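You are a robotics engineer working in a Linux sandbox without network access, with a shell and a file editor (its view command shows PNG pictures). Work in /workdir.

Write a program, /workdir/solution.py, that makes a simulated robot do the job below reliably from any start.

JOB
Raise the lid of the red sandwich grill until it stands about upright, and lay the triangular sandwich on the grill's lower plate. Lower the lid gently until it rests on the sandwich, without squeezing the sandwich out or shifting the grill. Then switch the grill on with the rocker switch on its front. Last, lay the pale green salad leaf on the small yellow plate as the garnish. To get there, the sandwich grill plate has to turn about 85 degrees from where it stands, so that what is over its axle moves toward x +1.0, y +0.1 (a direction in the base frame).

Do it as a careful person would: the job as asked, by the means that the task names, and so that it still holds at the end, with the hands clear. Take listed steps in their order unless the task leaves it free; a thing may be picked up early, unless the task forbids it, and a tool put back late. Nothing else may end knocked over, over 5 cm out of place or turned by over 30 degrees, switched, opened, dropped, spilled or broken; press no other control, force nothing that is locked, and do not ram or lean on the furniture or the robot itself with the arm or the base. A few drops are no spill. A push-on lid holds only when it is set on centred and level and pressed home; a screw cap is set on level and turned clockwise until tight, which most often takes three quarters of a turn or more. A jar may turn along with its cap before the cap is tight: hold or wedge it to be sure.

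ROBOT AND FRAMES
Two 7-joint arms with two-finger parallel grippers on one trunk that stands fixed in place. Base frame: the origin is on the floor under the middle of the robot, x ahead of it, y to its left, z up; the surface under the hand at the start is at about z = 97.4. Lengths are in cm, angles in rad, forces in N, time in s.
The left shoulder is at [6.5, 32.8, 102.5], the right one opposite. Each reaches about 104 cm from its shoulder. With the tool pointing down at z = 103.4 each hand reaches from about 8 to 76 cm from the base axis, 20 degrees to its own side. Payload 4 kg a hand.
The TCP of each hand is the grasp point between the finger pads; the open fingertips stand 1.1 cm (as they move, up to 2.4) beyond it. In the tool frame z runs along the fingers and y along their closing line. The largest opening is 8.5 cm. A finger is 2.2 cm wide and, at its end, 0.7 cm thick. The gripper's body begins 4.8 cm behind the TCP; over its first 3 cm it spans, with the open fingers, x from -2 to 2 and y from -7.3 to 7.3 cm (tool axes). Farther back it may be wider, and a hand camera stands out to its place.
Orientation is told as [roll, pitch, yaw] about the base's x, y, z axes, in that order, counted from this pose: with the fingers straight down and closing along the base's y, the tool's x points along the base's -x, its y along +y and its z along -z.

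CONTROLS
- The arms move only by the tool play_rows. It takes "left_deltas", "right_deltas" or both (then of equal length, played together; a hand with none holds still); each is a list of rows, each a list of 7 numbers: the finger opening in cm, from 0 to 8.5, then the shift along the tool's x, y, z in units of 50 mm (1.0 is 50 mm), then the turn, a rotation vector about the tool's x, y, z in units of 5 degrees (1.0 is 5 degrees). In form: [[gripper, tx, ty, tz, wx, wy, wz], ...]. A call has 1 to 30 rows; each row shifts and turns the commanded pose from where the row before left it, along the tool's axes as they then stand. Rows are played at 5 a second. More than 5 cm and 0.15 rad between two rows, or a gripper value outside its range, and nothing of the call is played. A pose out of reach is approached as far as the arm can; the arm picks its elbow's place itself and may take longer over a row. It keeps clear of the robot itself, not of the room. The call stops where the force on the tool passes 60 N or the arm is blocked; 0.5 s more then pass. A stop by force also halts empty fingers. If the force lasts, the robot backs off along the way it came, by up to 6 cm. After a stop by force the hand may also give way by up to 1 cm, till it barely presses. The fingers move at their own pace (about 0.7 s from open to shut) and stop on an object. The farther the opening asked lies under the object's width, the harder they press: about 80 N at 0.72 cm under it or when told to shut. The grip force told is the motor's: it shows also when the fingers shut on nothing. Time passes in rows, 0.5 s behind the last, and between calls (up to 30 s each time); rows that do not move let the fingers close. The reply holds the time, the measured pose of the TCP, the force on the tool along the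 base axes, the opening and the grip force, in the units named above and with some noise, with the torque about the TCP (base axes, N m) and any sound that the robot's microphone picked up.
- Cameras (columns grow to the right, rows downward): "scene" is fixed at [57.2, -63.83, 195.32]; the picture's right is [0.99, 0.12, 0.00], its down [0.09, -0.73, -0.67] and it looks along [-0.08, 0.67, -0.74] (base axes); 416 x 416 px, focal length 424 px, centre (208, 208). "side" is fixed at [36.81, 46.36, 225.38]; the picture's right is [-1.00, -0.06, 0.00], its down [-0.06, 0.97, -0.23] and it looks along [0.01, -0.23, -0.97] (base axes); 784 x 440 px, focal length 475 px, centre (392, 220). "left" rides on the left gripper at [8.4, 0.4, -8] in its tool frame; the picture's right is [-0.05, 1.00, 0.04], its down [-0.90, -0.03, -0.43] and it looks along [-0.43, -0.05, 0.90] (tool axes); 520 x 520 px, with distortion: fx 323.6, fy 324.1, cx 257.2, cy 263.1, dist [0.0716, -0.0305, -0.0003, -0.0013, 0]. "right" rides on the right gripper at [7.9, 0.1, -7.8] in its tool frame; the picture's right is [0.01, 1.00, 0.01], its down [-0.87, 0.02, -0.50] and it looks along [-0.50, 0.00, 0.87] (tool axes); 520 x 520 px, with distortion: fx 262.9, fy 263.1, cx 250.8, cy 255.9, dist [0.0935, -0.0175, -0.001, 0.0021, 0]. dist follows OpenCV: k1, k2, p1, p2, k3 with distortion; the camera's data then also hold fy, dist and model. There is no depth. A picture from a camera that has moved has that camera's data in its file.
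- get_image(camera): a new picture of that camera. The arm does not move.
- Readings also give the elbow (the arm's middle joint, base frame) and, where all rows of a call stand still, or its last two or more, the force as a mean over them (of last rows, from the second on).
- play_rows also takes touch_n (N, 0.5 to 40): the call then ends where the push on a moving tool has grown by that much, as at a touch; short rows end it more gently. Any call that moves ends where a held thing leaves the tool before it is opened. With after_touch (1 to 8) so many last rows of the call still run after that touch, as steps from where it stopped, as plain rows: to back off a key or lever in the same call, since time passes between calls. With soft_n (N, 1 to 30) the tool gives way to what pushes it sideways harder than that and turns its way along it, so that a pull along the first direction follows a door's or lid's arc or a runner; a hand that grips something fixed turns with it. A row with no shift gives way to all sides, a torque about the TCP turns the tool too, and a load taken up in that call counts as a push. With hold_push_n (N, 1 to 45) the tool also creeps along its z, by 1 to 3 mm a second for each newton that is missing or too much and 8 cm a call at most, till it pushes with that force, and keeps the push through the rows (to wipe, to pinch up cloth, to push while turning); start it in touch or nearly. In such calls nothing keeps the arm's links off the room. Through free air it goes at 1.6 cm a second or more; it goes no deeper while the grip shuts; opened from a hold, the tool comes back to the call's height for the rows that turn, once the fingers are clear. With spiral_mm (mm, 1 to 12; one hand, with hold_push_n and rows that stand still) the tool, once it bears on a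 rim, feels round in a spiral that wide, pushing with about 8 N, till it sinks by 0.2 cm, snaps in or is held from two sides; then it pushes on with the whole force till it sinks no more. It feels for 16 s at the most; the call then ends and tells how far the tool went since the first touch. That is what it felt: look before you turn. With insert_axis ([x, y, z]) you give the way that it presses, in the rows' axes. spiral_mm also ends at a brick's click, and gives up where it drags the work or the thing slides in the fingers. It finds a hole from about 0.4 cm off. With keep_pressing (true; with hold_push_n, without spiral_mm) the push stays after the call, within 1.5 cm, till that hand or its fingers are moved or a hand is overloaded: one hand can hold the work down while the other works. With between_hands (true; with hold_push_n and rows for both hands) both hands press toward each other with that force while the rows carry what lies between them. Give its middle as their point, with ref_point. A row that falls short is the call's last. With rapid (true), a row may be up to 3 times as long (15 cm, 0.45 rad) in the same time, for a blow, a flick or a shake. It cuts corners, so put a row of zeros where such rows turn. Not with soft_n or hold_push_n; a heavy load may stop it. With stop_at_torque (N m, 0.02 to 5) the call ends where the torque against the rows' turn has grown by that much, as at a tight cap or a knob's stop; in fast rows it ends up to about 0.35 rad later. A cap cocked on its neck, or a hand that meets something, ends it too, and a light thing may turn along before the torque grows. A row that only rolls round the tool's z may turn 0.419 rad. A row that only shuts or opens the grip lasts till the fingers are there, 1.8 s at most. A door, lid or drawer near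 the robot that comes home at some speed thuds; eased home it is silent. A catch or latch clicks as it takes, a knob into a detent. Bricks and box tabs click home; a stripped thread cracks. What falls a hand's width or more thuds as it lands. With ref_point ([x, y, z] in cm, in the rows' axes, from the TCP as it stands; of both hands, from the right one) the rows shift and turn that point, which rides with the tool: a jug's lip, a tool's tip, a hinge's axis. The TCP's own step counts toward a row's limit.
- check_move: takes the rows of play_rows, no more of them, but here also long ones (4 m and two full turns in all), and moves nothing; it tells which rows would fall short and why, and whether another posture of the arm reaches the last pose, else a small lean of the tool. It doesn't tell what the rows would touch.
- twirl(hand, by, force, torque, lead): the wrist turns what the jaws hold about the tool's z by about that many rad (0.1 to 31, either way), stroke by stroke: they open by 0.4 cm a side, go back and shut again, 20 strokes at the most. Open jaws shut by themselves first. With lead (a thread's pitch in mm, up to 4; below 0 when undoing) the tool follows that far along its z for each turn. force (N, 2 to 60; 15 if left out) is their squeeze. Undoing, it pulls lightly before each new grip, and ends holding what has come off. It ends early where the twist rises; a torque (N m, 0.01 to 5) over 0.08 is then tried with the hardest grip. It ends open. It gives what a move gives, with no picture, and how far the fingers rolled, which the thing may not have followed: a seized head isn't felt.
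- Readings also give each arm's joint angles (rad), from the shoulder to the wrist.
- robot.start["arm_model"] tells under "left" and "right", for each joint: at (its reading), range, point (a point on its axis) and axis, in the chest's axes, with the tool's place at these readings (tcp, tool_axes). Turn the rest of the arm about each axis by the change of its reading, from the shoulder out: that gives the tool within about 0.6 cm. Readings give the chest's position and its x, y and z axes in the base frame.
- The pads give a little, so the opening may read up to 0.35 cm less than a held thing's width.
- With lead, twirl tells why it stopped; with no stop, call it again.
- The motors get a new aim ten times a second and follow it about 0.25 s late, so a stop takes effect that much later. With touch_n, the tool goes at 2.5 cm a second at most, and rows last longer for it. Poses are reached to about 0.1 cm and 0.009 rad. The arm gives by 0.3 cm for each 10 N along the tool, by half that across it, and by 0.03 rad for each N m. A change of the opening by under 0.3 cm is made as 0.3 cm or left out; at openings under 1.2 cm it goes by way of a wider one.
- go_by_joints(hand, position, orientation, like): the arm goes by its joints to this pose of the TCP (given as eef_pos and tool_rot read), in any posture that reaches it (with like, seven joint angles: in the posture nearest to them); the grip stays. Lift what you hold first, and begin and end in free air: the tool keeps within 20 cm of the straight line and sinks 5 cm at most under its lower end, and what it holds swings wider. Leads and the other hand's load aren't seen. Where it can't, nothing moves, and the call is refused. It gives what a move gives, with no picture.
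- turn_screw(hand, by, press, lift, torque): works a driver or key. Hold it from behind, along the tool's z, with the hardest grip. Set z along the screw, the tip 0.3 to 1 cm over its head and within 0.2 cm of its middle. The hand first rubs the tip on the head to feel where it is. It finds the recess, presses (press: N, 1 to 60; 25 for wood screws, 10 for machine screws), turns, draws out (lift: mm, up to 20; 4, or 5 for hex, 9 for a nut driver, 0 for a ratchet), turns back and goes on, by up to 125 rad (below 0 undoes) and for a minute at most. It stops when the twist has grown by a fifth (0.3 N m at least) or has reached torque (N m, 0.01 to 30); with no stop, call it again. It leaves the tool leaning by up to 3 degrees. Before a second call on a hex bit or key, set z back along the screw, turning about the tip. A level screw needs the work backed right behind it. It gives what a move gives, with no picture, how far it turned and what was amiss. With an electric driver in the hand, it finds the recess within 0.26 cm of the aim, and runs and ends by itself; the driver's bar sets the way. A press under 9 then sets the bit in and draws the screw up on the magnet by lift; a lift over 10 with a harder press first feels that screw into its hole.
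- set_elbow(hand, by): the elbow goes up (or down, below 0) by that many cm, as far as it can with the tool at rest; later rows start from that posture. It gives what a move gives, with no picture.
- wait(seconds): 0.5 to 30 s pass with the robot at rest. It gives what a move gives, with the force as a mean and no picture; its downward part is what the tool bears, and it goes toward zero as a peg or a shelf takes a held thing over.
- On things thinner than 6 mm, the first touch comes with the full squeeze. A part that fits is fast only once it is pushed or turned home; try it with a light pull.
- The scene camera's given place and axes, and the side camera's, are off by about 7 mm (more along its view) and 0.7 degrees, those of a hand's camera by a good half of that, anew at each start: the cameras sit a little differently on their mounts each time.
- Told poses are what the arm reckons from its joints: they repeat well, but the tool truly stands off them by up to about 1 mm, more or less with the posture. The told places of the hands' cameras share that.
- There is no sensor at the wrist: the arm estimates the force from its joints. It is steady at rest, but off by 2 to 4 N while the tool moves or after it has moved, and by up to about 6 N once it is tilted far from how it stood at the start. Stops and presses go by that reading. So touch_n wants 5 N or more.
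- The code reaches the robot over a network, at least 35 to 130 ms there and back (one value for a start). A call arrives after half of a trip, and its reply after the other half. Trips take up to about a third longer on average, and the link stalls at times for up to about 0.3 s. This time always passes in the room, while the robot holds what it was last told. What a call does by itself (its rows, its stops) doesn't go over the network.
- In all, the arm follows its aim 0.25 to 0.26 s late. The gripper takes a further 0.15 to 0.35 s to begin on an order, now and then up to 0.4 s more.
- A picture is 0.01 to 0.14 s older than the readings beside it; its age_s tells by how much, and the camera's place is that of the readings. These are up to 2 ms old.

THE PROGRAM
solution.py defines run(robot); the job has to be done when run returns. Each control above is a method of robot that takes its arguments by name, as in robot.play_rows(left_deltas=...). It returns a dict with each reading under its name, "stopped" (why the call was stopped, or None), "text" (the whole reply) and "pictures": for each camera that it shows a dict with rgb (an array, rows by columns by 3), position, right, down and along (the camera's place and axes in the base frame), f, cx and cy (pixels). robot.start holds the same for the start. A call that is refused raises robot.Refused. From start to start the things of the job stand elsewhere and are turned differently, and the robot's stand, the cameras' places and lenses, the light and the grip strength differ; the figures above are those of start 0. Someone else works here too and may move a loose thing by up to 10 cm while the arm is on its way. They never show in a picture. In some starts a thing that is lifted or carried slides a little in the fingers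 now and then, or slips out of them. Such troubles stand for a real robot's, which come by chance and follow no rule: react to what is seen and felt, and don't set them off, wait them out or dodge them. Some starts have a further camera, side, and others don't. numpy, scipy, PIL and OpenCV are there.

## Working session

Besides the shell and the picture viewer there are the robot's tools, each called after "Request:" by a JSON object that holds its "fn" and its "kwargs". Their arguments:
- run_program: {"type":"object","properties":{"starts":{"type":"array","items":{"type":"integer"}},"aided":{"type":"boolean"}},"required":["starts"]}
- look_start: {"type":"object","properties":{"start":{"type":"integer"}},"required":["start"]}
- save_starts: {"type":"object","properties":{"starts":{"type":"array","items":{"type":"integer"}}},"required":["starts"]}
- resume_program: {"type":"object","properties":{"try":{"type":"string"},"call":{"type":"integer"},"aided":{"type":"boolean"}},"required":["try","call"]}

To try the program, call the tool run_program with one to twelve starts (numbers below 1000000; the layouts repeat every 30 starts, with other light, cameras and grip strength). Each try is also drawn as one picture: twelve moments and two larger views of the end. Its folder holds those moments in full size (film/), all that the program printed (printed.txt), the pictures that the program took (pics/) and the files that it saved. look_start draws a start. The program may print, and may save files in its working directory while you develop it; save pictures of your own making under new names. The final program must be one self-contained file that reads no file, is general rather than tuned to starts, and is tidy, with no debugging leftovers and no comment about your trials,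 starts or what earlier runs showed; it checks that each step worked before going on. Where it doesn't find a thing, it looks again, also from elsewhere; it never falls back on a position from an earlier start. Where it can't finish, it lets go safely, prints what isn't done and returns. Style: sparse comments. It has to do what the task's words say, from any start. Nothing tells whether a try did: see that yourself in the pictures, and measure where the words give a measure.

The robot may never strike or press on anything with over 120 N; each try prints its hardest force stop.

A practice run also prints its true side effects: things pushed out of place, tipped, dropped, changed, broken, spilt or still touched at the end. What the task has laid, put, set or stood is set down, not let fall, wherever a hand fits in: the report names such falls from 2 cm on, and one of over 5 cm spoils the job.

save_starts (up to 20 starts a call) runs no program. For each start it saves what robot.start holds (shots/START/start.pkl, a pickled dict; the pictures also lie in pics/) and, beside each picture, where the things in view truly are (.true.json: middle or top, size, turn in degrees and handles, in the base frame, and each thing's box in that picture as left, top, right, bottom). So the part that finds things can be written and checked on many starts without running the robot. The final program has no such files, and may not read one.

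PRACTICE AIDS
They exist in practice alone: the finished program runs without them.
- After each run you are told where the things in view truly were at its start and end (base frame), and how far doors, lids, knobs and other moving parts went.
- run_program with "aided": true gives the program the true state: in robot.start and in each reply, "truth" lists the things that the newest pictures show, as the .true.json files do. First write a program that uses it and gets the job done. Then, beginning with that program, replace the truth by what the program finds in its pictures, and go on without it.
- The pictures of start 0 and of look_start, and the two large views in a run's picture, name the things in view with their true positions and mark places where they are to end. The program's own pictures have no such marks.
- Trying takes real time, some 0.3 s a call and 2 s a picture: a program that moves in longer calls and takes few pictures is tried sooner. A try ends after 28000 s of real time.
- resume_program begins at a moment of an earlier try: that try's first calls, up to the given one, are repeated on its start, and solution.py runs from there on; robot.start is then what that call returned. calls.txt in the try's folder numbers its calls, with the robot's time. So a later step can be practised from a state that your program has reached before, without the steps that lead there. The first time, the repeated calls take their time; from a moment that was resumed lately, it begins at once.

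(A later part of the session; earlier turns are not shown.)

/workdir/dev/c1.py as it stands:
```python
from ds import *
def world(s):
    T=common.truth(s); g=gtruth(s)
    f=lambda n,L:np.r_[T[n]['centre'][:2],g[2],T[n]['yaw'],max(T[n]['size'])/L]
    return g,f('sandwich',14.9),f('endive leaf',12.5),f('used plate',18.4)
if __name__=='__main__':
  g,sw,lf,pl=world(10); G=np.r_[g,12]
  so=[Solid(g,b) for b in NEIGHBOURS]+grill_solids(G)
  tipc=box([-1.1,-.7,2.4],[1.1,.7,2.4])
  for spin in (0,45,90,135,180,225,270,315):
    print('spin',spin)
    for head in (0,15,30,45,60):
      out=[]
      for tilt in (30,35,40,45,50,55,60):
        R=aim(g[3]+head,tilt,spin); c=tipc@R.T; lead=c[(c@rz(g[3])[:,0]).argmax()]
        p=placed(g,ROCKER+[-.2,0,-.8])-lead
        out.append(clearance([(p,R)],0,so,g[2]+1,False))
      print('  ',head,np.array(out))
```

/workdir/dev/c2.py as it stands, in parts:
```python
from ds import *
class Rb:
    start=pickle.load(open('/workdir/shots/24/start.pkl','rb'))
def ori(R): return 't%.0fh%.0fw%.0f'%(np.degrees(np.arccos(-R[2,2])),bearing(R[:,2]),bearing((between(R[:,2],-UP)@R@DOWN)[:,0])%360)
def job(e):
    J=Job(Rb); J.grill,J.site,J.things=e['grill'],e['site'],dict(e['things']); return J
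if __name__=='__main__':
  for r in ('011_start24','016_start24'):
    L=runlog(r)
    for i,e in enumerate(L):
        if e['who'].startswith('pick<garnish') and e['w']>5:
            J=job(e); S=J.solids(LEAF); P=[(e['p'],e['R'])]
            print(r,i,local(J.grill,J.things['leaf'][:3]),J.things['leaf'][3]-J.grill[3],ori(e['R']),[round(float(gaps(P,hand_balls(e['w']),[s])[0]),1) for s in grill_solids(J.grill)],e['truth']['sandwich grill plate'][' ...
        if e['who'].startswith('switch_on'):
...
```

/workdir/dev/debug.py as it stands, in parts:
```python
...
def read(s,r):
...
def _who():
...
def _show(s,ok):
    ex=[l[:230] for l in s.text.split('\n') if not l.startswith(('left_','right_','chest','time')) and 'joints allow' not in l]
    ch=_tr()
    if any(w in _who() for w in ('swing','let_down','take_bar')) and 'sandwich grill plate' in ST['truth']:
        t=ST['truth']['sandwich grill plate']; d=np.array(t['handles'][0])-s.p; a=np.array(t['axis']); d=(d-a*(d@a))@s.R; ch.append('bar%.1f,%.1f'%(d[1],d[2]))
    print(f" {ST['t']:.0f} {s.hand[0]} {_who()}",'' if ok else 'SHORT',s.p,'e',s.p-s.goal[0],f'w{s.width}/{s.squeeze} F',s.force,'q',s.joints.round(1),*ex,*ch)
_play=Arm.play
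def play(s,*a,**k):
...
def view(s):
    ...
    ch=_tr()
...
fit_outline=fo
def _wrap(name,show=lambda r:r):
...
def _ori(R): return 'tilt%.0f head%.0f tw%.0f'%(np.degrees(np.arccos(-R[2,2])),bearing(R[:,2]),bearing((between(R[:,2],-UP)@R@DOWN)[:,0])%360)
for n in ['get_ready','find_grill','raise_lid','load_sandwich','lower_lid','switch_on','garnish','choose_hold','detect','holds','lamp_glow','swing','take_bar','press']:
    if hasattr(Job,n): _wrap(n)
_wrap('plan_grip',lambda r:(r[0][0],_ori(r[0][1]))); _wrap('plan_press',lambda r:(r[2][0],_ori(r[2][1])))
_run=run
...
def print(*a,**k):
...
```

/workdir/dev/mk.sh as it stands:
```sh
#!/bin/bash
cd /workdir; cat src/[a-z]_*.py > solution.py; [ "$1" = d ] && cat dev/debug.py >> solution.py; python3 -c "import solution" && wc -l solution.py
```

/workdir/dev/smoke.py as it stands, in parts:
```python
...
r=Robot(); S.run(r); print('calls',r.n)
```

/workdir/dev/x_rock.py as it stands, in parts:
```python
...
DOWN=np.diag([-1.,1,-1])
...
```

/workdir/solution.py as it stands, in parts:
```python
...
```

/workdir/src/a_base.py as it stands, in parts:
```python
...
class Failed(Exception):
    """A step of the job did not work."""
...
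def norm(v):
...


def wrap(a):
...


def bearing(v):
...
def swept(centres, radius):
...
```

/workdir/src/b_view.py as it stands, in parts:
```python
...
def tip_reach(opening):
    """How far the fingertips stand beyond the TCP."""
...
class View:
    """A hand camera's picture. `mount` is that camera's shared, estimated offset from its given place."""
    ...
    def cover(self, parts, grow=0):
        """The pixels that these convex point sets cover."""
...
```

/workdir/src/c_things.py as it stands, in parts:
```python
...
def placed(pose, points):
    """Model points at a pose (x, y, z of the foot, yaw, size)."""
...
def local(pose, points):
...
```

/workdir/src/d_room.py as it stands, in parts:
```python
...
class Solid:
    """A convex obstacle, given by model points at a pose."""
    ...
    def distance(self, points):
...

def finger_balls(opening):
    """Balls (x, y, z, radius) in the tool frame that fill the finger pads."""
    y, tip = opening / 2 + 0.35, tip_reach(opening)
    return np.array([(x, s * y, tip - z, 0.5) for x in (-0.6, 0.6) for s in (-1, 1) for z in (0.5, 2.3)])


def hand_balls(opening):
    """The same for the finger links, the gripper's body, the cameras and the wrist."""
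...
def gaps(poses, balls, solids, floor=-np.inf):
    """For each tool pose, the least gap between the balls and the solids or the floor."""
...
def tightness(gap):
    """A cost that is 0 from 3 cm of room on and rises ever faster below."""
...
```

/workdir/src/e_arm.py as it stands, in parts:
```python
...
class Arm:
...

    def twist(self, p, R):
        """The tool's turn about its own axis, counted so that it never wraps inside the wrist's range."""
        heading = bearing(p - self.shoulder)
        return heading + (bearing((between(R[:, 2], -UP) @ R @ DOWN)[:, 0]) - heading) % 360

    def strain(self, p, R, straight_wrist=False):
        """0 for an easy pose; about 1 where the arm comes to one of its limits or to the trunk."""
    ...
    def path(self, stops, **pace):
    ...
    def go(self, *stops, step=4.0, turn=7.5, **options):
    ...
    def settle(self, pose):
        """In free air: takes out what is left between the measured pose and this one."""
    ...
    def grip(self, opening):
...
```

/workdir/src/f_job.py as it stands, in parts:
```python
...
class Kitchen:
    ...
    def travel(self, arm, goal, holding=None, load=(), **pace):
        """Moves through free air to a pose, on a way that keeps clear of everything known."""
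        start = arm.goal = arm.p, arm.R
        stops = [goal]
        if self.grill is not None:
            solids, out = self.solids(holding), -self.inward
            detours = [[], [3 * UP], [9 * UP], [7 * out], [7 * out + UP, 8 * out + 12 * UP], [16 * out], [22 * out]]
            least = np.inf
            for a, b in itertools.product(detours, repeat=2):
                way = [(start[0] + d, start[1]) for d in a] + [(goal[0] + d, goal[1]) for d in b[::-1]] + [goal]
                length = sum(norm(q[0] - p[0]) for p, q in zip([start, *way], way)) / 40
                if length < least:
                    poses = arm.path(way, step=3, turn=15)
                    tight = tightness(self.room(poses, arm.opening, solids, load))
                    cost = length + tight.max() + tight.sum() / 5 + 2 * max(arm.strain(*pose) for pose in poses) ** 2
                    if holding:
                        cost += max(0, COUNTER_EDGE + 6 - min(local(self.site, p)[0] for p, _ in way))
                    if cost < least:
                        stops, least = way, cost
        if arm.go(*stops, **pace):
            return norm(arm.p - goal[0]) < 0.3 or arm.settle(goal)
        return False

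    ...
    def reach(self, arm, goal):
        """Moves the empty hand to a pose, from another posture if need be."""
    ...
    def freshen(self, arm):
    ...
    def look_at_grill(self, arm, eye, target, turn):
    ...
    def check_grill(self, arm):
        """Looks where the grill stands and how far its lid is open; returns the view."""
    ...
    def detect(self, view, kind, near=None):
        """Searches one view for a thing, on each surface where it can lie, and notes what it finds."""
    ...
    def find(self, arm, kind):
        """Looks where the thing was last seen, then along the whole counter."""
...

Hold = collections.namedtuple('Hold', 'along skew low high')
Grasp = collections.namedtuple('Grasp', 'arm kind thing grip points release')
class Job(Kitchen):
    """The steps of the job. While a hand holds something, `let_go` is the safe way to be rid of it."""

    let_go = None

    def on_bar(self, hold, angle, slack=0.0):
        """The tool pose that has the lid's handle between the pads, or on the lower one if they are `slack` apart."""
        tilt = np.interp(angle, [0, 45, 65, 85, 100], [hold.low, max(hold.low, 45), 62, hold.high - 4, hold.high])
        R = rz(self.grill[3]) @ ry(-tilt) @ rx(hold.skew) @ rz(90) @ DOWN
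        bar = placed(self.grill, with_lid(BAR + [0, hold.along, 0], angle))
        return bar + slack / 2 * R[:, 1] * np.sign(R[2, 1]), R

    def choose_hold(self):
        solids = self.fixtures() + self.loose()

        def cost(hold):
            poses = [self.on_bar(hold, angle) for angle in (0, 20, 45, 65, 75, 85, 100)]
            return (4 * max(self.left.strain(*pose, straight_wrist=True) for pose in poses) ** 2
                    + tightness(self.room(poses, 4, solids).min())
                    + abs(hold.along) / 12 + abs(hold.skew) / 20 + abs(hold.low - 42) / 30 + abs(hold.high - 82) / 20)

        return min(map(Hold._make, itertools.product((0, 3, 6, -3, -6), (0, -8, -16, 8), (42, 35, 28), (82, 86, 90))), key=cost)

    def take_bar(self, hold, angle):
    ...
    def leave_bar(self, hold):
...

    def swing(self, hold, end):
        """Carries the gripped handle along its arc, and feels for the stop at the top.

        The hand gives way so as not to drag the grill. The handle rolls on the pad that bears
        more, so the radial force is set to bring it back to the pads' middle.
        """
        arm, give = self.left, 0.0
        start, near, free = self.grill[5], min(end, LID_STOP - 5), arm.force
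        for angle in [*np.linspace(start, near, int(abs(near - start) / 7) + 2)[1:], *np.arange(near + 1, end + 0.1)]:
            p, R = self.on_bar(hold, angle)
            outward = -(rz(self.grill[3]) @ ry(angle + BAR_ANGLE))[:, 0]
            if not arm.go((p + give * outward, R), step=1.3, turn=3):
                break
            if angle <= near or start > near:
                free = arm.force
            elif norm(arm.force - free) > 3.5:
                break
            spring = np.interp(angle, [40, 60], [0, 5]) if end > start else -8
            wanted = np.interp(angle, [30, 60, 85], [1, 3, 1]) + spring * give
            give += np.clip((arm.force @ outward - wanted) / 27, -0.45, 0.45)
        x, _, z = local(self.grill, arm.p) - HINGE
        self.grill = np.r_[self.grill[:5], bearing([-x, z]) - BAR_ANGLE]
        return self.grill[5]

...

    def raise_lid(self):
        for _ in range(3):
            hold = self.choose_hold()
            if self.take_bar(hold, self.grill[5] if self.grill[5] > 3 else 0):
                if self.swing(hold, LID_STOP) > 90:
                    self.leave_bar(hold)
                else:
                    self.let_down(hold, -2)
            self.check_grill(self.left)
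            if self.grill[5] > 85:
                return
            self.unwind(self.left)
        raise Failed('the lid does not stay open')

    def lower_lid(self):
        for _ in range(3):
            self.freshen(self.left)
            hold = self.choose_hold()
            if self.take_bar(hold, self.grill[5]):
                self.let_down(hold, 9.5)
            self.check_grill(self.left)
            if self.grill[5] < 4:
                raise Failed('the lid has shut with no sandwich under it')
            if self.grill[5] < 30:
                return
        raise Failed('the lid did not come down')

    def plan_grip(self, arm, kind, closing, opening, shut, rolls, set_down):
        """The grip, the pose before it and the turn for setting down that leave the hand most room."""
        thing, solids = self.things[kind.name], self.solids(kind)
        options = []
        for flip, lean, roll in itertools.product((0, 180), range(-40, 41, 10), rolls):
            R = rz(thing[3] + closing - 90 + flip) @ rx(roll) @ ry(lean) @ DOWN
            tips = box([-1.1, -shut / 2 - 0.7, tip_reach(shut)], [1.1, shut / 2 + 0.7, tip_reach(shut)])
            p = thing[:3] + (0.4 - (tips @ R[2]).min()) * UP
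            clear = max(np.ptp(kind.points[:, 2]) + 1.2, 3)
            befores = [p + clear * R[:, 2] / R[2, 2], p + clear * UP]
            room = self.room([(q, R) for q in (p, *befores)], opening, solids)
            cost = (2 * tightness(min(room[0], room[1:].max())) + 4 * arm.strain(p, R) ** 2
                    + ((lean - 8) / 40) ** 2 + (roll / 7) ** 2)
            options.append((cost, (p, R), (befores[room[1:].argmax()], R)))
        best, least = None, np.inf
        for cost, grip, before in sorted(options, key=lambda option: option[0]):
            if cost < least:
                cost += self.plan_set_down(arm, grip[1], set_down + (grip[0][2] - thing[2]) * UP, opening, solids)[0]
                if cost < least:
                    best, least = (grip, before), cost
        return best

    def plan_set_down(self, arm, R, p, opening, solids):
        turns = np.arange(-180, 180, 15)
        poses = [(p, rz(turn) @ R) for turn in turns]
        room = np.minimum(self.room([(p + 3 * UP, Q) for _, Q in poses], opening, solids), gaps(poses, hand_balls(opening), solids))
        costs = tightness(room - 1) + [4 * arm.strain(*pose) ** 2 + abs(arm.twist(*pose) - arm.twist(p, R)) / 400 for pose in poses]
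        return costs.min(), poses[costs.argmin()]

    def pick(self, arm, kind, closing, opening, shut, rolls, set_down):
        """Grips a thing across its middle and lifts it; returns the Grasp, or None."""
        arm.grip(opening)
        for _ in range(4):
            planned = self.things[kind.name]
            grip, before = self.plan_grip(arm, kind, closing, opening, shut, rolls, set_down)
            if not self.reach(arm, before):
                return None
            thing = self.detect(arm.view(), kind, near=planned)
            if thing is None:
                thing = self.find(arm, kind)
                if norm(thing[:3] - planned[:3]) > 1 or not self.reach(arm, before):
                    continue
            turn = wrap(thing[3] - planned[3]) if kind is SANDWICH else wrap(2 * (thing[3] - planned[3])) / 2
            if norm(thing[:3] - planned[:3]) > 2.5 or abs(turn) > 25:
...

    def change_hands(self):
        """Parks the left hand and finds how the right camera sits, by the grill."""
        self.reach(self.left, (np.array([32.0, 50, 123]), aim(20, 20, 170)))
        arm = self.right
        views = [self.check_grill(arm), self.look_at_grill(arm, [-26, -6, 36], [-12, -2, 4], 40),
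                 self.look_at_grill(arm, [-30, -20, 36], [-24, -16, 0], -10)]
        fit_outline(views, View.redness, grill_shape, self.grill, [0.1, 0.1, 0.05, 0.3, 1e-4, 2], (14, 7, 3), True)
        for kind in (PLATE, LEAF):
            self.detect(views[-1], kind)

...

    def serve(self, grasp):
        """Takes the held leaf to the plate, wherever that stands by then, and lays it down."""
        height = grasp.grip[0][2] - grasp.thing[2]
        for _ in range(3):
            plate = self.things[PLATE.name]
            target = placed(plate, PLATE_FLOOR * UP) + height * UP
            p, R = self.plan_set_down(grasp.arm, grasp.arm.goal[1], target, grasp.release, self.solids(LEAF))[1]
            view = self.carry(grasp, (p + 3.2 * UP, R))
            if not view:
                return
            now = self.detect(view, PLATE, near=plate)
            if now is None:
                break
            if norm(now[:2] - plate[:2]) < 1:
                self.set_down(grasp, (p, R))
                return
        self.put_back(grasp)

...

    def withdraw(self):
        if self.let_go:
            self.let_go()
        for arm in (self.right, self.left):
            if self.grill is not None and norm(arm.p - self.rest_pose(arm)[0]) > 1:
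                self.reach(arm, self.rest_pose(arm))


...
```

```bash
cd /workdir; for r in 016_start24 015_start24 016_start6; do echo $r; grep -o '^ *[0-9]* [lr] [a-z_<]*\|VIEW [0-9]*\|@lf[^ ]*' runs/$r/dbg.txt | awk '/@lf/{printf "%s %s; ", prev, $0} !/@lf/{if ($1!="VIEW") prev=$1" "substr($3,1,12)}' | cut -c1-1300; echo; done
```

```text
016_start24
177 switch_on<_r @lf[44.8,-1.8,96.1](-164.0,21); 178 switch_on<_r @lf[44.7,-1.8,95.7](-164.0,4); 179 press<switch @lf[45.1,-1.9,96.2](-159.0,24); 180 press<switch @lf[45.0,-2.1,96.0](-155.0,18); 181 press<switch @lf[45.0,-2.1,95.9](-153.0,13); 182 press<switch @lf[45.0,-2.1,95.6](-152.0,0); 184 press<switch @lf[45.2,-2.1,95.6](-150.0,0); 186 press<switch @lf[45.5,-2.1,95.9](-150.0,9); 186 switch_on<_r @lf[45.3,-2.1,95.8](-153.0,7); 188 switch_on<_r @lf[45.7,-2.0,95.6](-152.0,0); 191 travel<garni @lf[46.3,-1.6,95.6](-144.0,0); 192 grip<garnish @lf[46.6,-1.2,95.6](-143.0,0); 194 travel<look< @lf[47.4,-0.3,95.6](-155.0,0); 196 travel<look< @lf[48.4,0.3,95.6](-170.0,0); 203 travel<pick< @lf[48.4,0.5,95.6](-170.0,0); 204 travel<pick< @lf[48.5,0.7,95.6](-170.0,0); 210 travel<look< @lf[48.1,1.0,95.6](-177.0,0); 225 grip<pick<ga @lf[48.7,0.3,97.1](174.0,28); 226 pick<garnish @lf[48.6,0.3,96.9](174.0,23); 227 grip<pick<ga @lf[48.8,0.2,96.5](173.0,31); 229 pick<garnish @lf[48.6,0.3,96.1](173.0,21); 254 travel<pick< @lf[49.0,0.3,95.6](173.0,0); 280 grip<pick<ga @lf[48.8,0.3,95.8](171.0,0); 282 pick<garnish @lf[49.2,0.1,95.8](158.0,10); 284 grip<pick<ga @lf[49.8,-0.6,96.0](143.0,21); 285 pick<garnish @lf[49.2,-0.3,95.6](139.0,0); 313 grip<pick<ga @lf[49.1,0.0,95.7](138.0,0); 314 pick<garnish

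015_start24

016_start6
1 get_ready<_r @lf[32.9,4.5,86.3](94.0,0); 10 get_ready<_r @lf[32.9,4.8,86.3](92.0,0); 10 get_ready<_r @lf[33.6,7.3,86.3](69.0,0); 22 travel<look< @lf[34.1,7.7,86.3](43.0,0); 86 grip<pick<lo @lf[34.5,7.5,86.8](52.0,25); 88 pick<load_sa @lf[34.3,7.1,86.3](51.0,0); 
```

```bash
cd /workdir; cat > dev/pr.py <<'E'
import sys,glob,re,numpy as np
sys.path.insert(0,'/workdir/dev'); import common
for d in sorted(sum((glob.glob(f'/workdir/runs/{a}*') for a in sys.argv[1:]),[])):
    s=int(d.split('start')[-1])
    num=lambda t:np.array(re.findall(r'-?\d+\.?\d*(?:e-?\d+)?',t),float)
    prev=None; out=[]; P=[]
    for l in open(d+'/dbg.txt'):
        m=re.search(r' r (\S+) +(?:SHORT )?\[(.*?)\] e .* F \[(.*?)\]',l)
        if m:
            p,f=num(m[2]),num(m[3])
            if m[1].startswith('press'): P.append((p,f,'click' in l,'@gr' in l))
            else: prev=(p,f)
        if l.startswith('* press'):
            u=P[-1][0]-prev[0]; u[2]=0; u/=np.linalg.norm(u)
            print(d.split('/')[-1],' '.join('%.2f:%.1f%s%s'%((p-prev[0])@u,(prev[1]-f)@u,'C'*c,'G'*g) for p,f,c,g in P)); P=[]
        if l.startswith('  ROCK'): print(l.rstrip())
E
python3 dev/pr.py 014 015 016
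```

```text
016_start22 0.33:0.2 0.49:1.1 0.58:2.4 0.68:0.7 0.81:2.3 0.85:4.8 0.85:5.1 0.92:4.8C
016_start24 0.37:0.4 0.51:-0.0 0.67:0.9 0.79:1.1 0.84:0.4 1.01:0.3 1.12:1.2 1.16:3.4 1.37:2.1C
016_start29 0.35:-0.7 0.48:-0.6 0.64:-0.4 0.77:-0.5 0.88:-0.4 0.92:1.7 0.93:3.5 0.94:6.0 0.99:6.3 1.19:5.8C
016_start6 0.36:-0.4 0.46:-0.8 0.65:-0.1 0.78:-0.6 0.89:-0.9 1.01:-0.7 1.19:-0.3 1.21:0.6 1.32:3.1 1.36:2.8 1.38:4.7 1.52:4.3G 1.58:3.8 1.67:3.2 1.79:3.8G 1.84:4.7 1.98:3.4
016_start6 0.37:-0.5 0.51:0.3 0.62:0.7 0.76:0.3 0.83:-0.5 0.98:1.2 1.12:1.1 1.20:2.0 1.25:2.4 1.34:3.6G 1.41:4.1 1.52:4.5 1.63:5.1G 1.72:5.2 1.77:5.2 1.90:6.0G 2.06:5.3
016_start6 0.32:1.2 0.46:1.1 0.55:1.2 0.69:0.4 0.86:0.3 0.93:0.4 1.09:0.5 1.14:1.8 1.18:3.4 1.27:4.6G 1.32:4.7 1.41:4.6 1.46:6.0 1.59:5.0G 1.67:5.5 1.74:5.6 1.89:7.2G
016_start6 0.36:-0.2 0.51:0.1 0.62:0.5 0.78:0.3 0.97:1.0 1.05:-0.4 1.18:0.5 1.21:1.5 1.25:4.3 1.28:4.8 1.36:6.7 1.46:5.7G 1.47:6.7 1.63:6.7G 1.72:5.6 1.83:4.0 1.94:6.1G
```

```bash
cd /workdir; cp -r src src_bak1; python3 - <<'E'
import re
f='src/f_job.py'; s=open(f).read()
def rep(a,b,cnt=1):
    global s
    assert s.count(a)>=1,a
    s=s.replace(a,b,cnt)
def cut(start,end,new):
    global s
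    i=s.index(start); j=s.index(end,i); s=s[:i]+new+s[j:]

rep("""            solids, out = self.solids(holding), -self.inward
""","""            other = self.right if arm is self.left else self.left
            solids, out = [*self.solids(holding), other.solid()], -self.inward
""")
rep("Hold = collections.namedtuple('Hold', 'along skew low high')","""# A hold on the handle: where along it, the hand's lean to the side, its tilts with the lid down and up,
# and how far beyond the TCP the handle lies.
Hold = collections.namedtuple('Hold', 'along skew low high depth', defaults=[82, 0.0])""")
rep("return bar + slack / 2 * R[:, 1] * np.sign(R[2, 1]), R","return bar + slack / 2 * R[:, 1] * np.sign(R[2, 1]) - hold.depth * R[:, 2], R")
rep("""        return min(map(Hold._make, itertools.product((0, 3, 6, -3, -6), (0, -8, -16, 8), (42, 35, 28), (82, 86, 90))), key=cost)
""","""        options = itertools.product((0, 3, 6, -3, -6), (0, -8, -16, 8), (42, 35, 28), (82, 86, 90))
        return min(itertools.starmap(Hold, options), key=cost)
""")
cut("    def swing(self, hold, end):","    def raise_lid(self):",'''    def outward(self, angle):
        return -(rz(self.grill[3]) @ ry(angle + BAR_ANGLE))[:, 0]

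    def swing(self, hold, end):
        """Carries the gripped handle along its arc, giving way so as not to drag the grill; feels for the top stop."""
        arm = self.left
        start, near, free = self.grill[5], min(end, LID_STOP - 5), arm.force
        give = (arm.p - self.on_bar(hold, start)[0]) @ self.outward(start)
        for angle in [*np.linspace(start, near, int(abs(near - start) / 7) + 2)[1:], *np.arange(near + 1, end + 0.1)]:
            p, R = self.on_bar(hold, angle)
            if not arm.go((p + give * self.outward(angle), R), step=1.3, turn=3):
                break
            if angle <= near or start > near:
                free = arm.force
            elif norm(arm.force - free) > 3.5:
                break
            # The handle rolls on the pad that bears more; this pull keeps it near the pads' middle.
            spring = np.interp(angle, [40, 60], [0, 5]) if end > start else 0
            pull = np.interp(angle, [30, 60, 85], [1, 3, 1]) + spring * give
            give += np.clip((arm.force @ self.outward(angle) - pull) / 27, -0.45, 0.45)
        x, _, z = local(self.grill, arm.p + hold.depth * arm.R[:, 2]) - HINGE
        self.grill = np.r_[self.grill[:5], bearing([-x, z]) - BAR_ANGLE]
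        return self.grill[5]

    def let_down(self, hold, end):
        """Lowers the gripped lid. Once past its balance it only lies on the lower finger, so nothing presses on it."""
        arm = self.left
        for _ in range(3):
            if self.grill[5] > 71:
                self.swing(hold, 66)
        start, bar, hold = self.grill[5], BAR_WIDTH * self.grill[4], hold._replace(depth=0)
        offset = arm.goal[0] - self.on_bar(hold, start)[0]
        slow = max(min(start, 48) - 20, end + 1)
        angles = np.r_[np.arange(start, slow, -2), np.arange(slow, end, -0.8), end]
        slacks = np.interp(angles, [slow, min(start, 48)], [3.4, 0.3])
        fades = np.interp(angles, [max(start - 16, slow), start], [0, 1])
        poses = [self.on_bar(hold, angle, slack) for angle, slack in zip(angles, slacks)]
        poses = [(p + fade * offset, R) for (p, R), fade in zip(poses, fades)]
        arm.grip(bar + 0.3)
        for _ in range(3):
            at = int(np.argmin([norm(p - arm.p) for p, _ in poses]))
            if arm.go(poses[at], step=1) and arm.play(poses[at:], bar + slacks[at:]):
                break
        arm.go(self.on_bar(hold, end + 3), step=0.6)
        self.grill = np.r_[self.grill[:5], end + 3]
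        self.leave_bar(hold)

''')
rep("""            self.freshen(self.left)
            hold = self.choose_hold()
""","""            self.freshen(self.left)
            hold = self.choose_hold()._replace(depth=0.6)
""")
cut("    def change_hands(self):","    def serve(self, grasp):",'''    def park_left(self):
        self.reach(self.left, (np.array([32.0, 50, 123]), aim(20, 20, 170)))

    def change_hands(self):
        """Parks the left hand and finds how the right camera sits, by the grill."""
        self.park_left()
        arm = self.right
        views = [self.check_grill(arm), self.look_at_grill(arm, [-26, -6, 36], [-12, -2, 4], 40),
                 self.look_at_grill(arm, [-30, -20, 36], [-24, -16, 0], -10)]
        fit_outline(views, View.redness, grill_shape, self.grill, [0.1, 0.1, 0.05, 0.3, 1e-4, 2], (14, 7, 3), True)
        for kind in (PLATE, LEAF):
            self.detect(views[-1], kind)

    def plan_press(self, height):
        """Two poses of approach to the rocker's lower half, and the room that they leave to the leaf."""
        solids = self.solids(LEAF)
        leaf = [Solid(self.things[LEAF.name], LEAF.points)] if LEAF.name in self.things else []
        options = []
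        for heading, tilt, spin in itertools.product((0, 15, 30, 45), (40, 45, 50, 55), (120, 135, 150)):
            R = aim(self.grill[3] + heading, tilt, spin)
            corners = SHUT_TIPS @ R.T
            foremost = corners[(corners @ (self.inward + 0.2 * UP)).argmax()]
            p = placed(self.grill, ROCKER + [-0.9, 0.1, height]) - foremost
            way = (p - 3 * R[:, 2] - 1.5 * self.inward + UP, R), (p, R)
            to_leaf = gaps(way, np.vstack([finger_balls(0), hand_balls(0)]), leaf).min()
            room = min(gaps(way, hand_balls(0), solids, self.site[2]).min() - 0.3, 2 * to_leaf,
                       4 * (p[2] + corners[:, 2].min() - self.site[2]))
            options.append((tightness(room) + 2 * self.right.strain(p, R) ** 2, way, to_leaf))
        return min(options, key=lambda option: option[0])[1:]

    def press(self, play):
        """Creeps onto the rocker and follows its arc till it clicks; gives up when it yields by more than `play`."""
        arm = self.right
        (p, R), tare, touch = arm.goal, arm.force, None
        for _ in range(20):
            p = p + (0.13 * self.inward if touch is None else 0.1 * self.inward - 0.07 * UP)
            moved = arm.go((p, R))
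            if 'click' in arm.text:
                return True
            push = (tare - arm.force) @ self.inward
            if push < 2:
                touch = None
            elif touch is None:
                touch = arm.p
            if not moved or push > 18 or (push > 2 and (arm.p - touch) @ self.inward > play):
                break
        return False

    def lamp_glow(self, view):
        return view.rgb.min(2)[view.cover([placed(self.grill, LAMP + BALL * 0.8)])].max(initial=0)

    def steady_grill(self):
        """Takes the resting lid's handle from above, so that the grill cannot slide."""
        def cost(hold):
            pose = self.on_bar(hold, self.grill[5])
            return (4 * self.left.strain(*pose) ** 2 + hold.low / 30
                    + tightness(gaps([pose], hand_balls(4.8), [*self.solids(), self.right.solid()])[0]))

        options = itertools.product((0, 3), (-10, -20, -30, -40), (-16, 0, 16))
        hold = min(itertools.starmap(Hold, options), key=cost)
        if self.take_bar(hold, self.grill[5]):
            self.let_go = lambda: self.leave_bar(hold)

    def switch_on(self):
        arm = self.right
        self.change_hands()
        if self.plan_press(-0.9)[1] < 0.1:
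            self.draw_out_leaf()
        for height, steadied in ((-0.9, False), (-0.8, True), (-1.05, True), (-0.6, True)):
            far, before = self.plan_press(height)[0]
            arm.grip(0)
            if self.reach(arm, far):
                if steadied:
                    self.steady_grill()
                ready = arm.go(before, step=1.2) and arm.settle(before)
                dark = self.lamp_glow(arm.view())
                clicked = ready and self.press(0.9 if self.let_go else 0.35)
                arm.go(before)
                glow = self.lamp_glow(arm.view())
                arm.go(far, step=1.5)
                if steadied:
                    self.free_hands()
                    self.park_left()
                if glow > dark + 70 or (clicked and glow > 140):
                    return
            self.check_grill(arm)
        raise Failed("the grill's lamp did not come on")

    def draw_out_leaf(self):
        """Sets a fingertip into the leaf's hollow and slides it away from the grill."""
        arm, solids = self.right, self.solids(LEAF)
        leaf = self.find(arm, LEAF)
        options = []
        for heading, tilt, spin in itertools.product(range(-30, 61, 15), (25, 35, 45, 55), (90, 135, 180)):
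            R = aim(self.grill[3] + heading, tilt, spin)
            corners = SHUT_TIPS @ R.T
            p = leaf[:3] + 0.45 * UP - corners[corners[:, 2] < corners[:, 2].min() + 0.01].mean(0)
            way = [(p - 3 * R[:, 2] + UP, R), (p + 1.5 * UP, R), (p, R), (p - 6 * self.inward, R)]
            room = self.room(way, 0, solids).min()
            if room > 0:
                options.append((tightness(room) + 2 * max(arm.strain(*pose) for pose in way) ** 2 + tilt / 60, way))
        arm.grip(0)
        if options:
            far, *way = min(options, key=lambda option: option[0])[1]
            if self.reach(arm, far):
                arm.go(*way, step=0.6)
                arm.go((arm.goal[0] + 3 * UP, far[1]), step=1)
        self.find(arm, LEAF)

''')
rep("""    def withdraw(self):
        if self.let_go:
            self.let_go()
""","""    def withdraw(self):
        self.free_hands()
""")
rep("""    let_go = None

""","""    let_go = None

    def free_hands(self):
        if self.let_go:
            self.let_go()

""")
open(f,'w').write(s)

f='src/d_room.py'; s=open(f).read()
rep("def finger_balls(opening):","SHUT_TIPS = box([-1, -0.6, 2.3], [1, 0.6, 2.3])\n\n\ndef finger_balls(opening):")
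open(f,'w').write(s)
f='src/e_arm.py'; s=open(f).read()
rep("    def twist(self, p, R):","""    def solid(self):
        points = np.vstack([swept([ball[:3]], ball[3]) for ball in [*hand_balls(self.width), *finger_balls(self.width)]])
        return Solid(np.r_[self.p, 0, 1], points @ self.R.T)

    def twist(self, p, R):""")
open(f,'w').write(s)
f='dev/debug.py'; s=open(f).read()
rep("_wrap('plan_press',lambda r:(r[2][0],_ori(r[2][1])))","_wrap('plan_press',lambda r:(r[0][1][0],_ori(r[0][1][1]),round(r[1],1)))")
rep("'take_bar','press']","'take_bar','press','steady_grill','draw_out_leaf']")
rep("""    print(f" {ST['t']:.0f}""","""    if _who().startswith('press') and 'sandwich grill switch' in ST['truth']:
        t=ST['truth']['sandwich grill switch']; u=ST['job'].inward; c=SHUT_TIPS@s.R.T; d=s.p+c[(c@(u+0.2*UP)).argmax()]-t['pivot']; ch.append('rock%.2f,%.2f,%.2f'%(d@u,d@np.cross(UP,u),d[2]))
    print(f" {ST['t']:.0f}""")
open(f,'w').write(s)
E
dev/mk.sh d && python3 dev/smoke.py; tail -3 /tmp/dbg.txt | cut -c1-200
```

```text
1314 solution.py
calls 105
* garnish None
 0 r travel<withdraw  [ 38. -30. 122.] e [0. 0. 0.] w5.76896784756906/12 F [0. 0. 0.] q [ 2.  -0.7  1.   1.6  0.7  1.9  2.2] 
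 0 l travel<withdraw  [ 38.  30. 122.] e [0. 0. 0.] w8.5/0 F [0. 0. 0.] q [ 1.9 -0.6  1.2  1.6  0.5  1.8  2.4] heard: click
```

```bash
cd /workdir; cat > dev/ed.py <<'E'
class Ed:
    def __init__(s,f): s.f='/workdir/'+f; s.s=open(s.f).read()
    def rep(s,a,b,cnt=1):
        assert a in s.s,a
        s.s=s.s.replace(a,b,cnt); s.save(); return s
    def cut(s,start,end,new):
        i=s.s.index(start); j=s.s.index(end,i); s.s=s.s[:i]+new+s.s[j:]; s.save(); return s
    def save(s): open(s.f,'w').write(s.s)
E
cat > dev/c4.py <<'E'
from c1 import *
from c2 import Rb,ori
rng=np.random.default_rng(int(sys.argv[2]) if len(sys.argv)>2 else 0)
kind=SANDWICH if sys.argv[1]=='s' else LEAF
res=[]
for n in range(150):
    s=n%30; g,sw,lf,pl=world(s)
    J=Job(Rb); J.grill=np.r_[g,100 if kind is SANDWICH else 12]; J.site=J.grill; J.things={'leaf':lf,'plate':pl,'sandwich':sw}
    if kind is LEAF: del J.things['sandwich']
    t=J.things[kind.name].copy()
    if n>=30:
        a=rng.uniform(0,360); t[:3]+=rz(a)[:,0]*rng.uniform(4,10); t[3]+=rng.uniform(-30,30)
    J.things[kind.name]=t; so=J.solids(kind); P=placed(t,kind.points)
    if min(x.distance(P).min() for x in so)<0.5 or local(g,P)[:,0].min()<-41: continue
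    arm=J.left if kind is SANDWICH else J.right
    w=LEAF_WIDTH*t[4]
    args=(90,OPEN,7.75*t[4]-0.95,(0,),placed(g,HOT_PLATE)) if kind is SANDWICH else (0,w+2,.78*w,(0,-6,6,-12,12),placed(pl,PLATE_FLOOR*UP))
    r=J.plan_grip(arm,kind,*args)
    if r is None: res.append(-9); print(s,n>=30,local(g,t[:3])[:2].round(0),'none'); continue
    hb=[gaps(r,hand_balls(args[1]),[x]).min() for x in so]; fb=[gaps(r,finger_balls(args[1]),[x]).min() for x in so]
    res.append(min(hb+fb))
    if res[-1]<0.2 or arm.strain(*r[0])>1.3: print(s,n>=30,local(g,t[:3])[:2].round(0),int(wrap(t[3]-g[3])),ori(r[0][1]),'hand%.1f@%d fing%.1f@%d st%.1f'%(min(hb),np.argmin(hb),min(fb),np.argmin(fb),arm.strain(*r[0])))
print(len(res),np.mean(np.array(res)<0))
E
cd dev; python3 c4.py s; python3 c4.py l
```

```text
7 True [-18.  41.] -151 t30h25w205 hand-0.8@3 fing-0.1@2 st0.9
10 True [-23.  37.] -96 t20h85w265 hand-0.0@2 fing2.4@2 st0.0
12 True [-19.  19.] 73 t20h-104w76 hand-0.1@0 fing0.7@11 st0.4
102 0.029411764705882353
24 False [-21.  -8.] -159 t40h-69w282 hand-0.3@17 fing2.3@11 st0.0
7 True [-19.   7.] 119 t31h36w204 hand-0.8@17 fing1.2@11 st0.4
17 True [-21.   6.] -3 t6h2w272 hand-1.5@17 fing2.6@11 st0.0
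29 True [-23.  -0.] 12 t23h-52w276 hand-0.3@17 fing4.3@11 st0.5
119 0.03361344537815126
```

```bash
cd /workdir; python3 - <<'E'
import sys; sys.path.insert(0,'dev')
from ed import Ed
e=Ed('src/f_job.py')
e.cut("    def plan_grip(self","    def plan_set_down(",'''    def plan_grip(self, arm, kind, closing, opening, shut, rolls, set_down):
        """The grip and the pose before it that suit picking up and setting down best, and the room that they leave."""
        thing, solids = self.things[kind.name], self.solids(kind)
        tips = box([-1.1, -shut / 2 - 0.7, tip_reach(shut)], [1.1, shut / 2 + 0.7, tip_reach(shut)])
        clear = max(np.ptp(kind.points[:, 2]) + 1.2, 3)
        options = []
        for flip, lean, roll in itertools.product((0, 180), range(-40, 41, 10), rolls):
            R = rz(thing[3] + closing - 90 + flip) @ rx(roll) @ ry(lean) @ DOWN
            p = thing[:3] + (0.4 - (tips @ R[2]).min()) * UP
            befores = [p + clear * R[:, 2] / R[2, 2], p + clear * UP]
            rooms = self.room([(q, R) for q in (p, *befores)], opening, solids)
            room = min(rooms[0], rooms[1:].max())
            cost = 2 * tightness(room) + 4 * arm.strain(p, R) ** 2 + ((lean - 8) / 40) ** 2 + (roll / 7) ** 2
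            options.append((cost + 5 * (room < 0.3), ((p, R), (befores[rooms[1:].argmax()], R), room)))
        best, least = None, np.inf
        for cost, plan in sorted(options, key=lambda option: option[0]):
            if cost < least:
                p, R = plan[0]
                cost += self.plan_set_down(arm, R, set_down + (p[2] - thing[2]) * UP, opening, solids)[0]
                if cost < least:
                    best, least = plan, cost
        return best

''')
e.rep("""            grip, before = self.plan_grip(arm, kind, closing, opening, shut, rolls, set_down)
            if not self.reach""","""            grip, before, room = self.plan_grip(arm, kind, closing, opening, shut, rolls, set_down)
            if kind is LEAF and room < 0.3:
                self.draw_out_leaf()
                return None
            if room < -1:
                raise Failed(f'there is no room to grip the {kind.name}')
            if not self.reach""")
Ed('dev/debug.py').rep("lambda r:(r[0][0],_ori(r[0][1])))","lambda r:(r[0][0],_ori(r[0][1]),round(r[2],1)))")
Ed('dev/c4.py').rep("    hb=[","    r=r[:2]; hb=[")
E
cd dev; python3 c4.py s; python3 c4.py l; cd ..; dev/mk.sh d && python3 dev/smoke.py
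```

```text
7 True [-18.  41.] -151 t40h25w25 hand0.6@2 fing-0.1@2 st1.4
10 True [-23.  37.] -96 t20h85w265 hand-0.0@2 fing2.4@2 st0.0
102 0.0196078431372549
24 False [-21.  -8.] -159 t40h-69w282 hand-0.3@17 fing2.3@11 st0.0
7 True [-19.   7.] 119 t31h36w204 hand-0.8@17 fing1.2@11 st0.4
17 True [-21.   6.] -3 t6h2w272 hand-1.5@17 fing2.6@11 st0.0
29 True [-23.  -0.] 12 t23h-52w276 hand-0.3@17 fing4.3@11 st0.5
119 0.03361344537815126
1320 solution.py
Stopped: the leaf did not get onto the plate. Not done: laying the leaf on the plate.
calls 173
```

Request:
{"fn": "run_program", "kwargs": {"starts": [6,24,8], "aided": true}}

```text
start 6: the program ran to its end; ended at 347 s after 231 calls; force stops 0; side effects: none; picture: runs/019_start6/film.png
truly, at the start (base frame, cm): sandwich grill plate middle [62.0, 13.6, 94.4], turned to -0.0 degrees (shut 0.0, open 100.0); sandwich middle [36.9, 12.4, 87.8], turned 152.0 degrees; sandwich grill switch middle [51.5, 3.0, 88.3], turned to -7.0 degrees (shut -7.0, open 7.0); endive leaf middle [33.9, 1.7, 86.3], turned 121.0 degrees; used plate middle [39.6, -17.6, 86.6], turned -32.0 degrees; toaster oven temperature dial middle [51.9, 43.3, 103.8], turned to 0.0 degrees (shut 0.0, open 270.0); rice cup middle [39.6, -39.6, 89.7], turned -51.0 degrees; toaster oven timer dial middle [51.9, 43.3, 94.5], turned to 0.0 degrees (shut 0.0, open 270.0); rice cooker heat dial middle [52.4, -22.3, 90.6], turned to 210.0 degrees (shut 210.0, open 0.0); popping corn cup middle [49.2, -49.4, 89.7], turned -139.0 degrees; rice cooker lid middle [64.7, -22.1, 105.9], turned -89.0 degrees; rice cooker middle [64.7, -22.1, 94.6], turned -89.0 degrees; toaster oven door middle [52.8, 64.0, 99.2], turned to -0.0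 degrees (shut 0.0, open 88.0); sandwich grill middle [64.2, 13.6, 88.8], turned -89.0 degrees; can cupboard drawer middle [47.9, 28.8, 72.1], slid to 0.0 (shut 0.0, open 38.3); popcorn bowl middle [54.8, -64.3, 89.7], turned -120.0 degrees
truly, at the end (base frame, cm): sandwich grill plate middle [62.9, 13.6, 97.1], turned to 11.8 degrees (shut 0.0, open 100.0); sandwich middle [62.3, 12.8, 92.9]; sandwich grill switch middle [51.9, 2.9, 88.3], turned to -7.0 degrees (shut -7.0, open 7.0); endive leaf middle [34.4, 7.3, 86.3], turned 54.0 degrees; used plate middle [39.6, -17.6, 86.6], turned -32.0 degrees; toaster oven temperature dial middle [51.9, 43.3, 103.8], turned to 0.0 degrees (shut 0.0, open 270.0); rice cooker lid middle [64.7, -22.1, 105.9], turned -89.0 degrees; toaster oven timer dial middle [51.9, 43.3, 94.5], turned to 0.0 degrees (shut 0.0, open 270.0); rice cup middle [39.6, -39.6, 89.7], turned -51.0 degrees; rice cooker heat dial middle [52.4, -22.3, 90.6], turned to 210.0 degrees (shut 210.0, open 0.0); popping corn cup middle [49.2, -49.4, 89.7], turned -139.0 degrees; rice cooker middle [64.7, -22.1, 94.6], turned -89.0 degrees; toaster oven door middle [52.8, 64.0, 99.2], turned to -0.0 degrees (shut 0.0, open 88.0); grocery carton middle [67.0, -3.6, 142.2], turned -86.0 degrees
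truly, parts that move: sandwich grill plate turns from 0 (shut) to 100 (open) degrees: -0 at the start, -0 to 100 on the way, 11.8 at the end; sandwich grill switch turns from -7 (shut) to 7 (open) degrees: -7 at the start, -7 to -6.4 on the way, -7 at the end; toaster oven temperature dial turns from 0 (shut) to 270 (open) degrees: 0 at the start, 0 to 0 on the way, 0 at the end; toaster oven timer dial turns from 0 (shut) to 270 (open) degrees: 0 at the start, 0 to 0 on the way, 0 at the end; rice cooker heat dial turns from 210 (shut) to 0 (open) degrees: 210 at the start, 210 to 210 on the way, 210 at the end; toaster oven door turns from 0 (shut) to 88 (open) degrees: -0 at the start, -0 to -0 on the way, -0 at the end; can cupboard drawer slides from 0 (shut) to 383 (open) mm: 0 at the start, 0 to 0 on the way, 0 at the end
Stopped: the grill's lamp did not come on. Not done: switching the grill on, laying the leaf on the plate.

start 24: the program ran to its end; ended at 247 s after 140 calls; force stops 0; side effects: none; picture: runs/019_start24/film.png
truly, at the start (base frame, cm): sandwich grill plate middle [63.0, 3.9, 104.5], turned to -0.0 degrees (shut 0.0, open 100.0); sandwich middle [42.8, 29.2, 97.2], turned 86.0 degrees; sandwich grill switch middle [50.1, -6.0, 97.8], turned to -7.0 degrees (shut -7.0, open 7.0); endive leaf middle [44.3, -1.8, 95.6], turned -166.0 degrees; used plate middle [34.9, -26.9, 95.9], turned -85.0 degrees; rice cooker heat dial middle [47.3, -33.6, 100.3], turned to 210.0 degrees (shut 210.0, open 0.0); rice cup middle [37.8, -44.5, 99.3], turned -110.0 degrees; toaster oven temperature dial middle [56.5, 37.7, 114.7], turned to 0.0 degrees (shut 0.0, open 270.0); toaster oven timer dial middle [56.5, 37.7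, 104.5], turned to 0.0 degrees (shut 0.0, open 270.0); rice cooker lid middle [60.6, -35.1, 117.0], turned -97.0 degrees; rice cooker middle [60.6, -35.1, 104.7], turned -97.0 degrees; toaster oven door middle [60.6, 60.0, 109.7], turned to -0.0 degrees (shut 0.0, open 88.0); can cupboard drawer middle [50.0, 22.5, 80.0], slid to 0.0 (shut 0.0, open 42.0); bread roll middle [49.0, 68.0, 97.3]; sandwich grill middle [65.4, 3.7, 98.4], turned -97.0 degrees
truly, at the end (base frame, cm): sandwich grill plate middle [63.8, 3.8, 107.5], turned to 12.4 degrees (shut 0.0, open 100.0); sandwich middle [63.0, 5.2, 102.9]; sandwich grill switch middle [50.1, -5.9, 97.7], turned to 7.0 degrees (shut -7.0, open 7.0); endive leaf middle [34.9, -26.9, 96.4], turned -175.0 degrees; used plate middle [34.9, -26.9, 95.9], turned -85.0 degrees; toaster oven temperature dial middle [56.5, 37.7, 114.7], turned to 0.0 degrees (shut 0.0, open 270.0); rice cooker heat dial middle [47.3, -33.6, 100.3], turned to 210.0 degrees (shut 210.0, open 0.0); rice cooker lid middle [60.6, -35.1, 117.0], turned -97.0 degrees; toaster oven timer dial middle [56.5, 37.7, 104.5], turned to 0.0 degrees (shut 0.0, open 270.0); rice cup middle [37.8, -44.5, 99.3], turned -110.0 degrees; rice cooker middle [60.6, -35.1, 104.7], turned -97.0 degrees; popping corn cup middle [40.4, -59.2, 99.3], turned -133.0 degrees; toaster oven door middle [60.6, 60.0, 109.7], turned to -0.0 degrees (shut 0.0, open 88.0); can cupboard drawer middle [50.0, 22.5, 80.0], slid to 0.0 (shut 0.0, open 42.0); sandwich grill middle [65.4, 3.7, 98.4], turned -97.0 degrees
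truly, parts that move: sandwich grill plate turns from 0 (shut) to 100 (open) degrees: -0 at the start, -0 to 100 on the way, 12.4 at the end; sandwich grill switch turns from -7 (shut) to 7 (open) degrees: -7 at the start, -7 to 7 on the way, 7 at the end; rice cooker heat dial turns from 210 (shut) to 0 (open) degrees: 210 at the start, 210 to 210 on the way, 210 at the end; toaster oven temperature dial turns from 0 (shut) to 270 (open) degrees: 0 at the start, 0 to 0 on the way, 0 at the end; toaster oven timer dial turns from 0 (shut) to 270 (open) degrees: 0 at the start, 0 to 0 on the way, 0 at the end; toaster oven door turns from 0 (shut) to 88 (open) degrees: -0 at the start, -0 to -0 on the way, -0 at the end; can cupboard drawer slides from 0 (shut) to 420 (open) mm: 0 at the start, 0 to 0 on the way, 0 at the end

start 8: the program ran to its end; ended at 251 s after 129 calls; force stops 0; side effects: none; picture: runs/019_start8/film.png
truly, at the start (base frame, cm): sandwich grill plate middle [69.9, 18.1, 96.8], turned to -0.0 degrees (shut 0.0, open 100.0); sandwich middle [47.8, 37.3, 90.0], turned 86.0 degrees; sandwich grill switch middle [59.6, 6.9, 90.5], turned to -7.0 degrees (shut -7.0, open 7.0); endive leaf middle [52.5, 6.3, 88.5], turned -102.0 degrees; used plate middle [47.5, -16.9, 88.8], turned -6.0 degrees; toaster oven temperature dial middle [58.5, 48.2, 106.3], turned to 0.0 degrees (shut 0.0, open 270.0); rice cup middle [53.9, -31.0, 91.9], turned -53.0 degrees; toaster oven timer dial middle [58.5, 48.2, 96.8], turned to 0.0 degrees (shut 0.0, open 270.0); popping corn cup middle [60.1, -38.4, 91.9], turned -101.0 degrees; rice cooker heat dial middle [61.5, -19.0, 92.8], turned to 210.0 degrees (shut 210.0, open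 0.0); rice cooker lid middle [74.0, -18.3, 108.5], turned -87.0 degrees; can cupboard drawer middle [54.9, 33.2, 73.8], slid to 0.0 (shut 0.0, open 39.3); toaster oven door middle [58.6, 69.5, 101.6], turned to -0.0 degrees (shut 0.0, open 88.0); sandwich grill middle [72.1, 18.3, 91.0], turned -87.0 degrees; rice cooker middle [74.0, -18.3, 97.0], turned -87.0 degrees
truly, at the end (base frame, cm): sandwich grill plate middle [70.6, 18.2, 99.5], turned to 11.8 degrees (shut 0.0, open 100.0); sandwich middle [69.5, 16.7, 95.2]; sandwich grill switch middle [59.6, 6.9, 90.4], turned to 7.0 degrees (shut -7.0, open 7.0); endive leaf middle [47.7, -17.3, 89.2], turned -168.0 degrees; used plate middle [47.5, -16.9, 88.8], turned -6.0 degrees; toaster oven temperature dial middle [58.5, 48.2, 106.3], turned to 0.0 degrees (shut 0.0, open 270.0); rice cup middle [53.9, -31.0, 91.9], turned -53.0 degrees; toaster oven timer dial middle [58.5, 48.2, 96.8], turned to 0.0 degrees (shut 0.0, open 270.0); popping corn cup middle [60.1, -38.4, 91.9], turned -101.0 degrees; rice cooker heat dial middle [61.5, -19.0, 92.8], turned to 210.0 degrees (shut 210.0, open 0.0); rice cooker lid middle [74.0, -18.3, 108.5], turned -87.0 degrees
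truly, parts that move: sandwich grill plate turns from 0 (shut) to 100 (open) degrees: -0 at the start, -0 to 100 on the way, 11.8 at the end; sandwich grill switch turns from -7 (shut) to 7 (open) degrees: -7 at the start, -7 to 7 on the way, 7 at the end; toaster oven temperature dial turns from 0 (shut) to 270 (open) degrees: 0 at the start, 0 to 0 on the way, 0 at the end; toaster oven timer dial turns from 0 (shut) to 270 (open) degrees: 0 at the start, 0 to 0 on the way, 0 at the end; rice cooker heat dial turns from 210 (shut) to 0 (open) degrees: 210 at the start, 210 to 210 on the way, 210 at the end; can cupboard drawer slides from 0 (shut) to 393 (open) mm: 0 at the start, 0 to 0 on the way, 0 at the end; toaster oven door turns from 0 (shut) to 88 (open) degrees: -0 at the start, -0 to -0 on the way, -0 at the end; pan cupboard drawer slides from 0 (shut) to 393 (open) mm: 0 at the start, 0 to 0 on the way, 0 at the end
```

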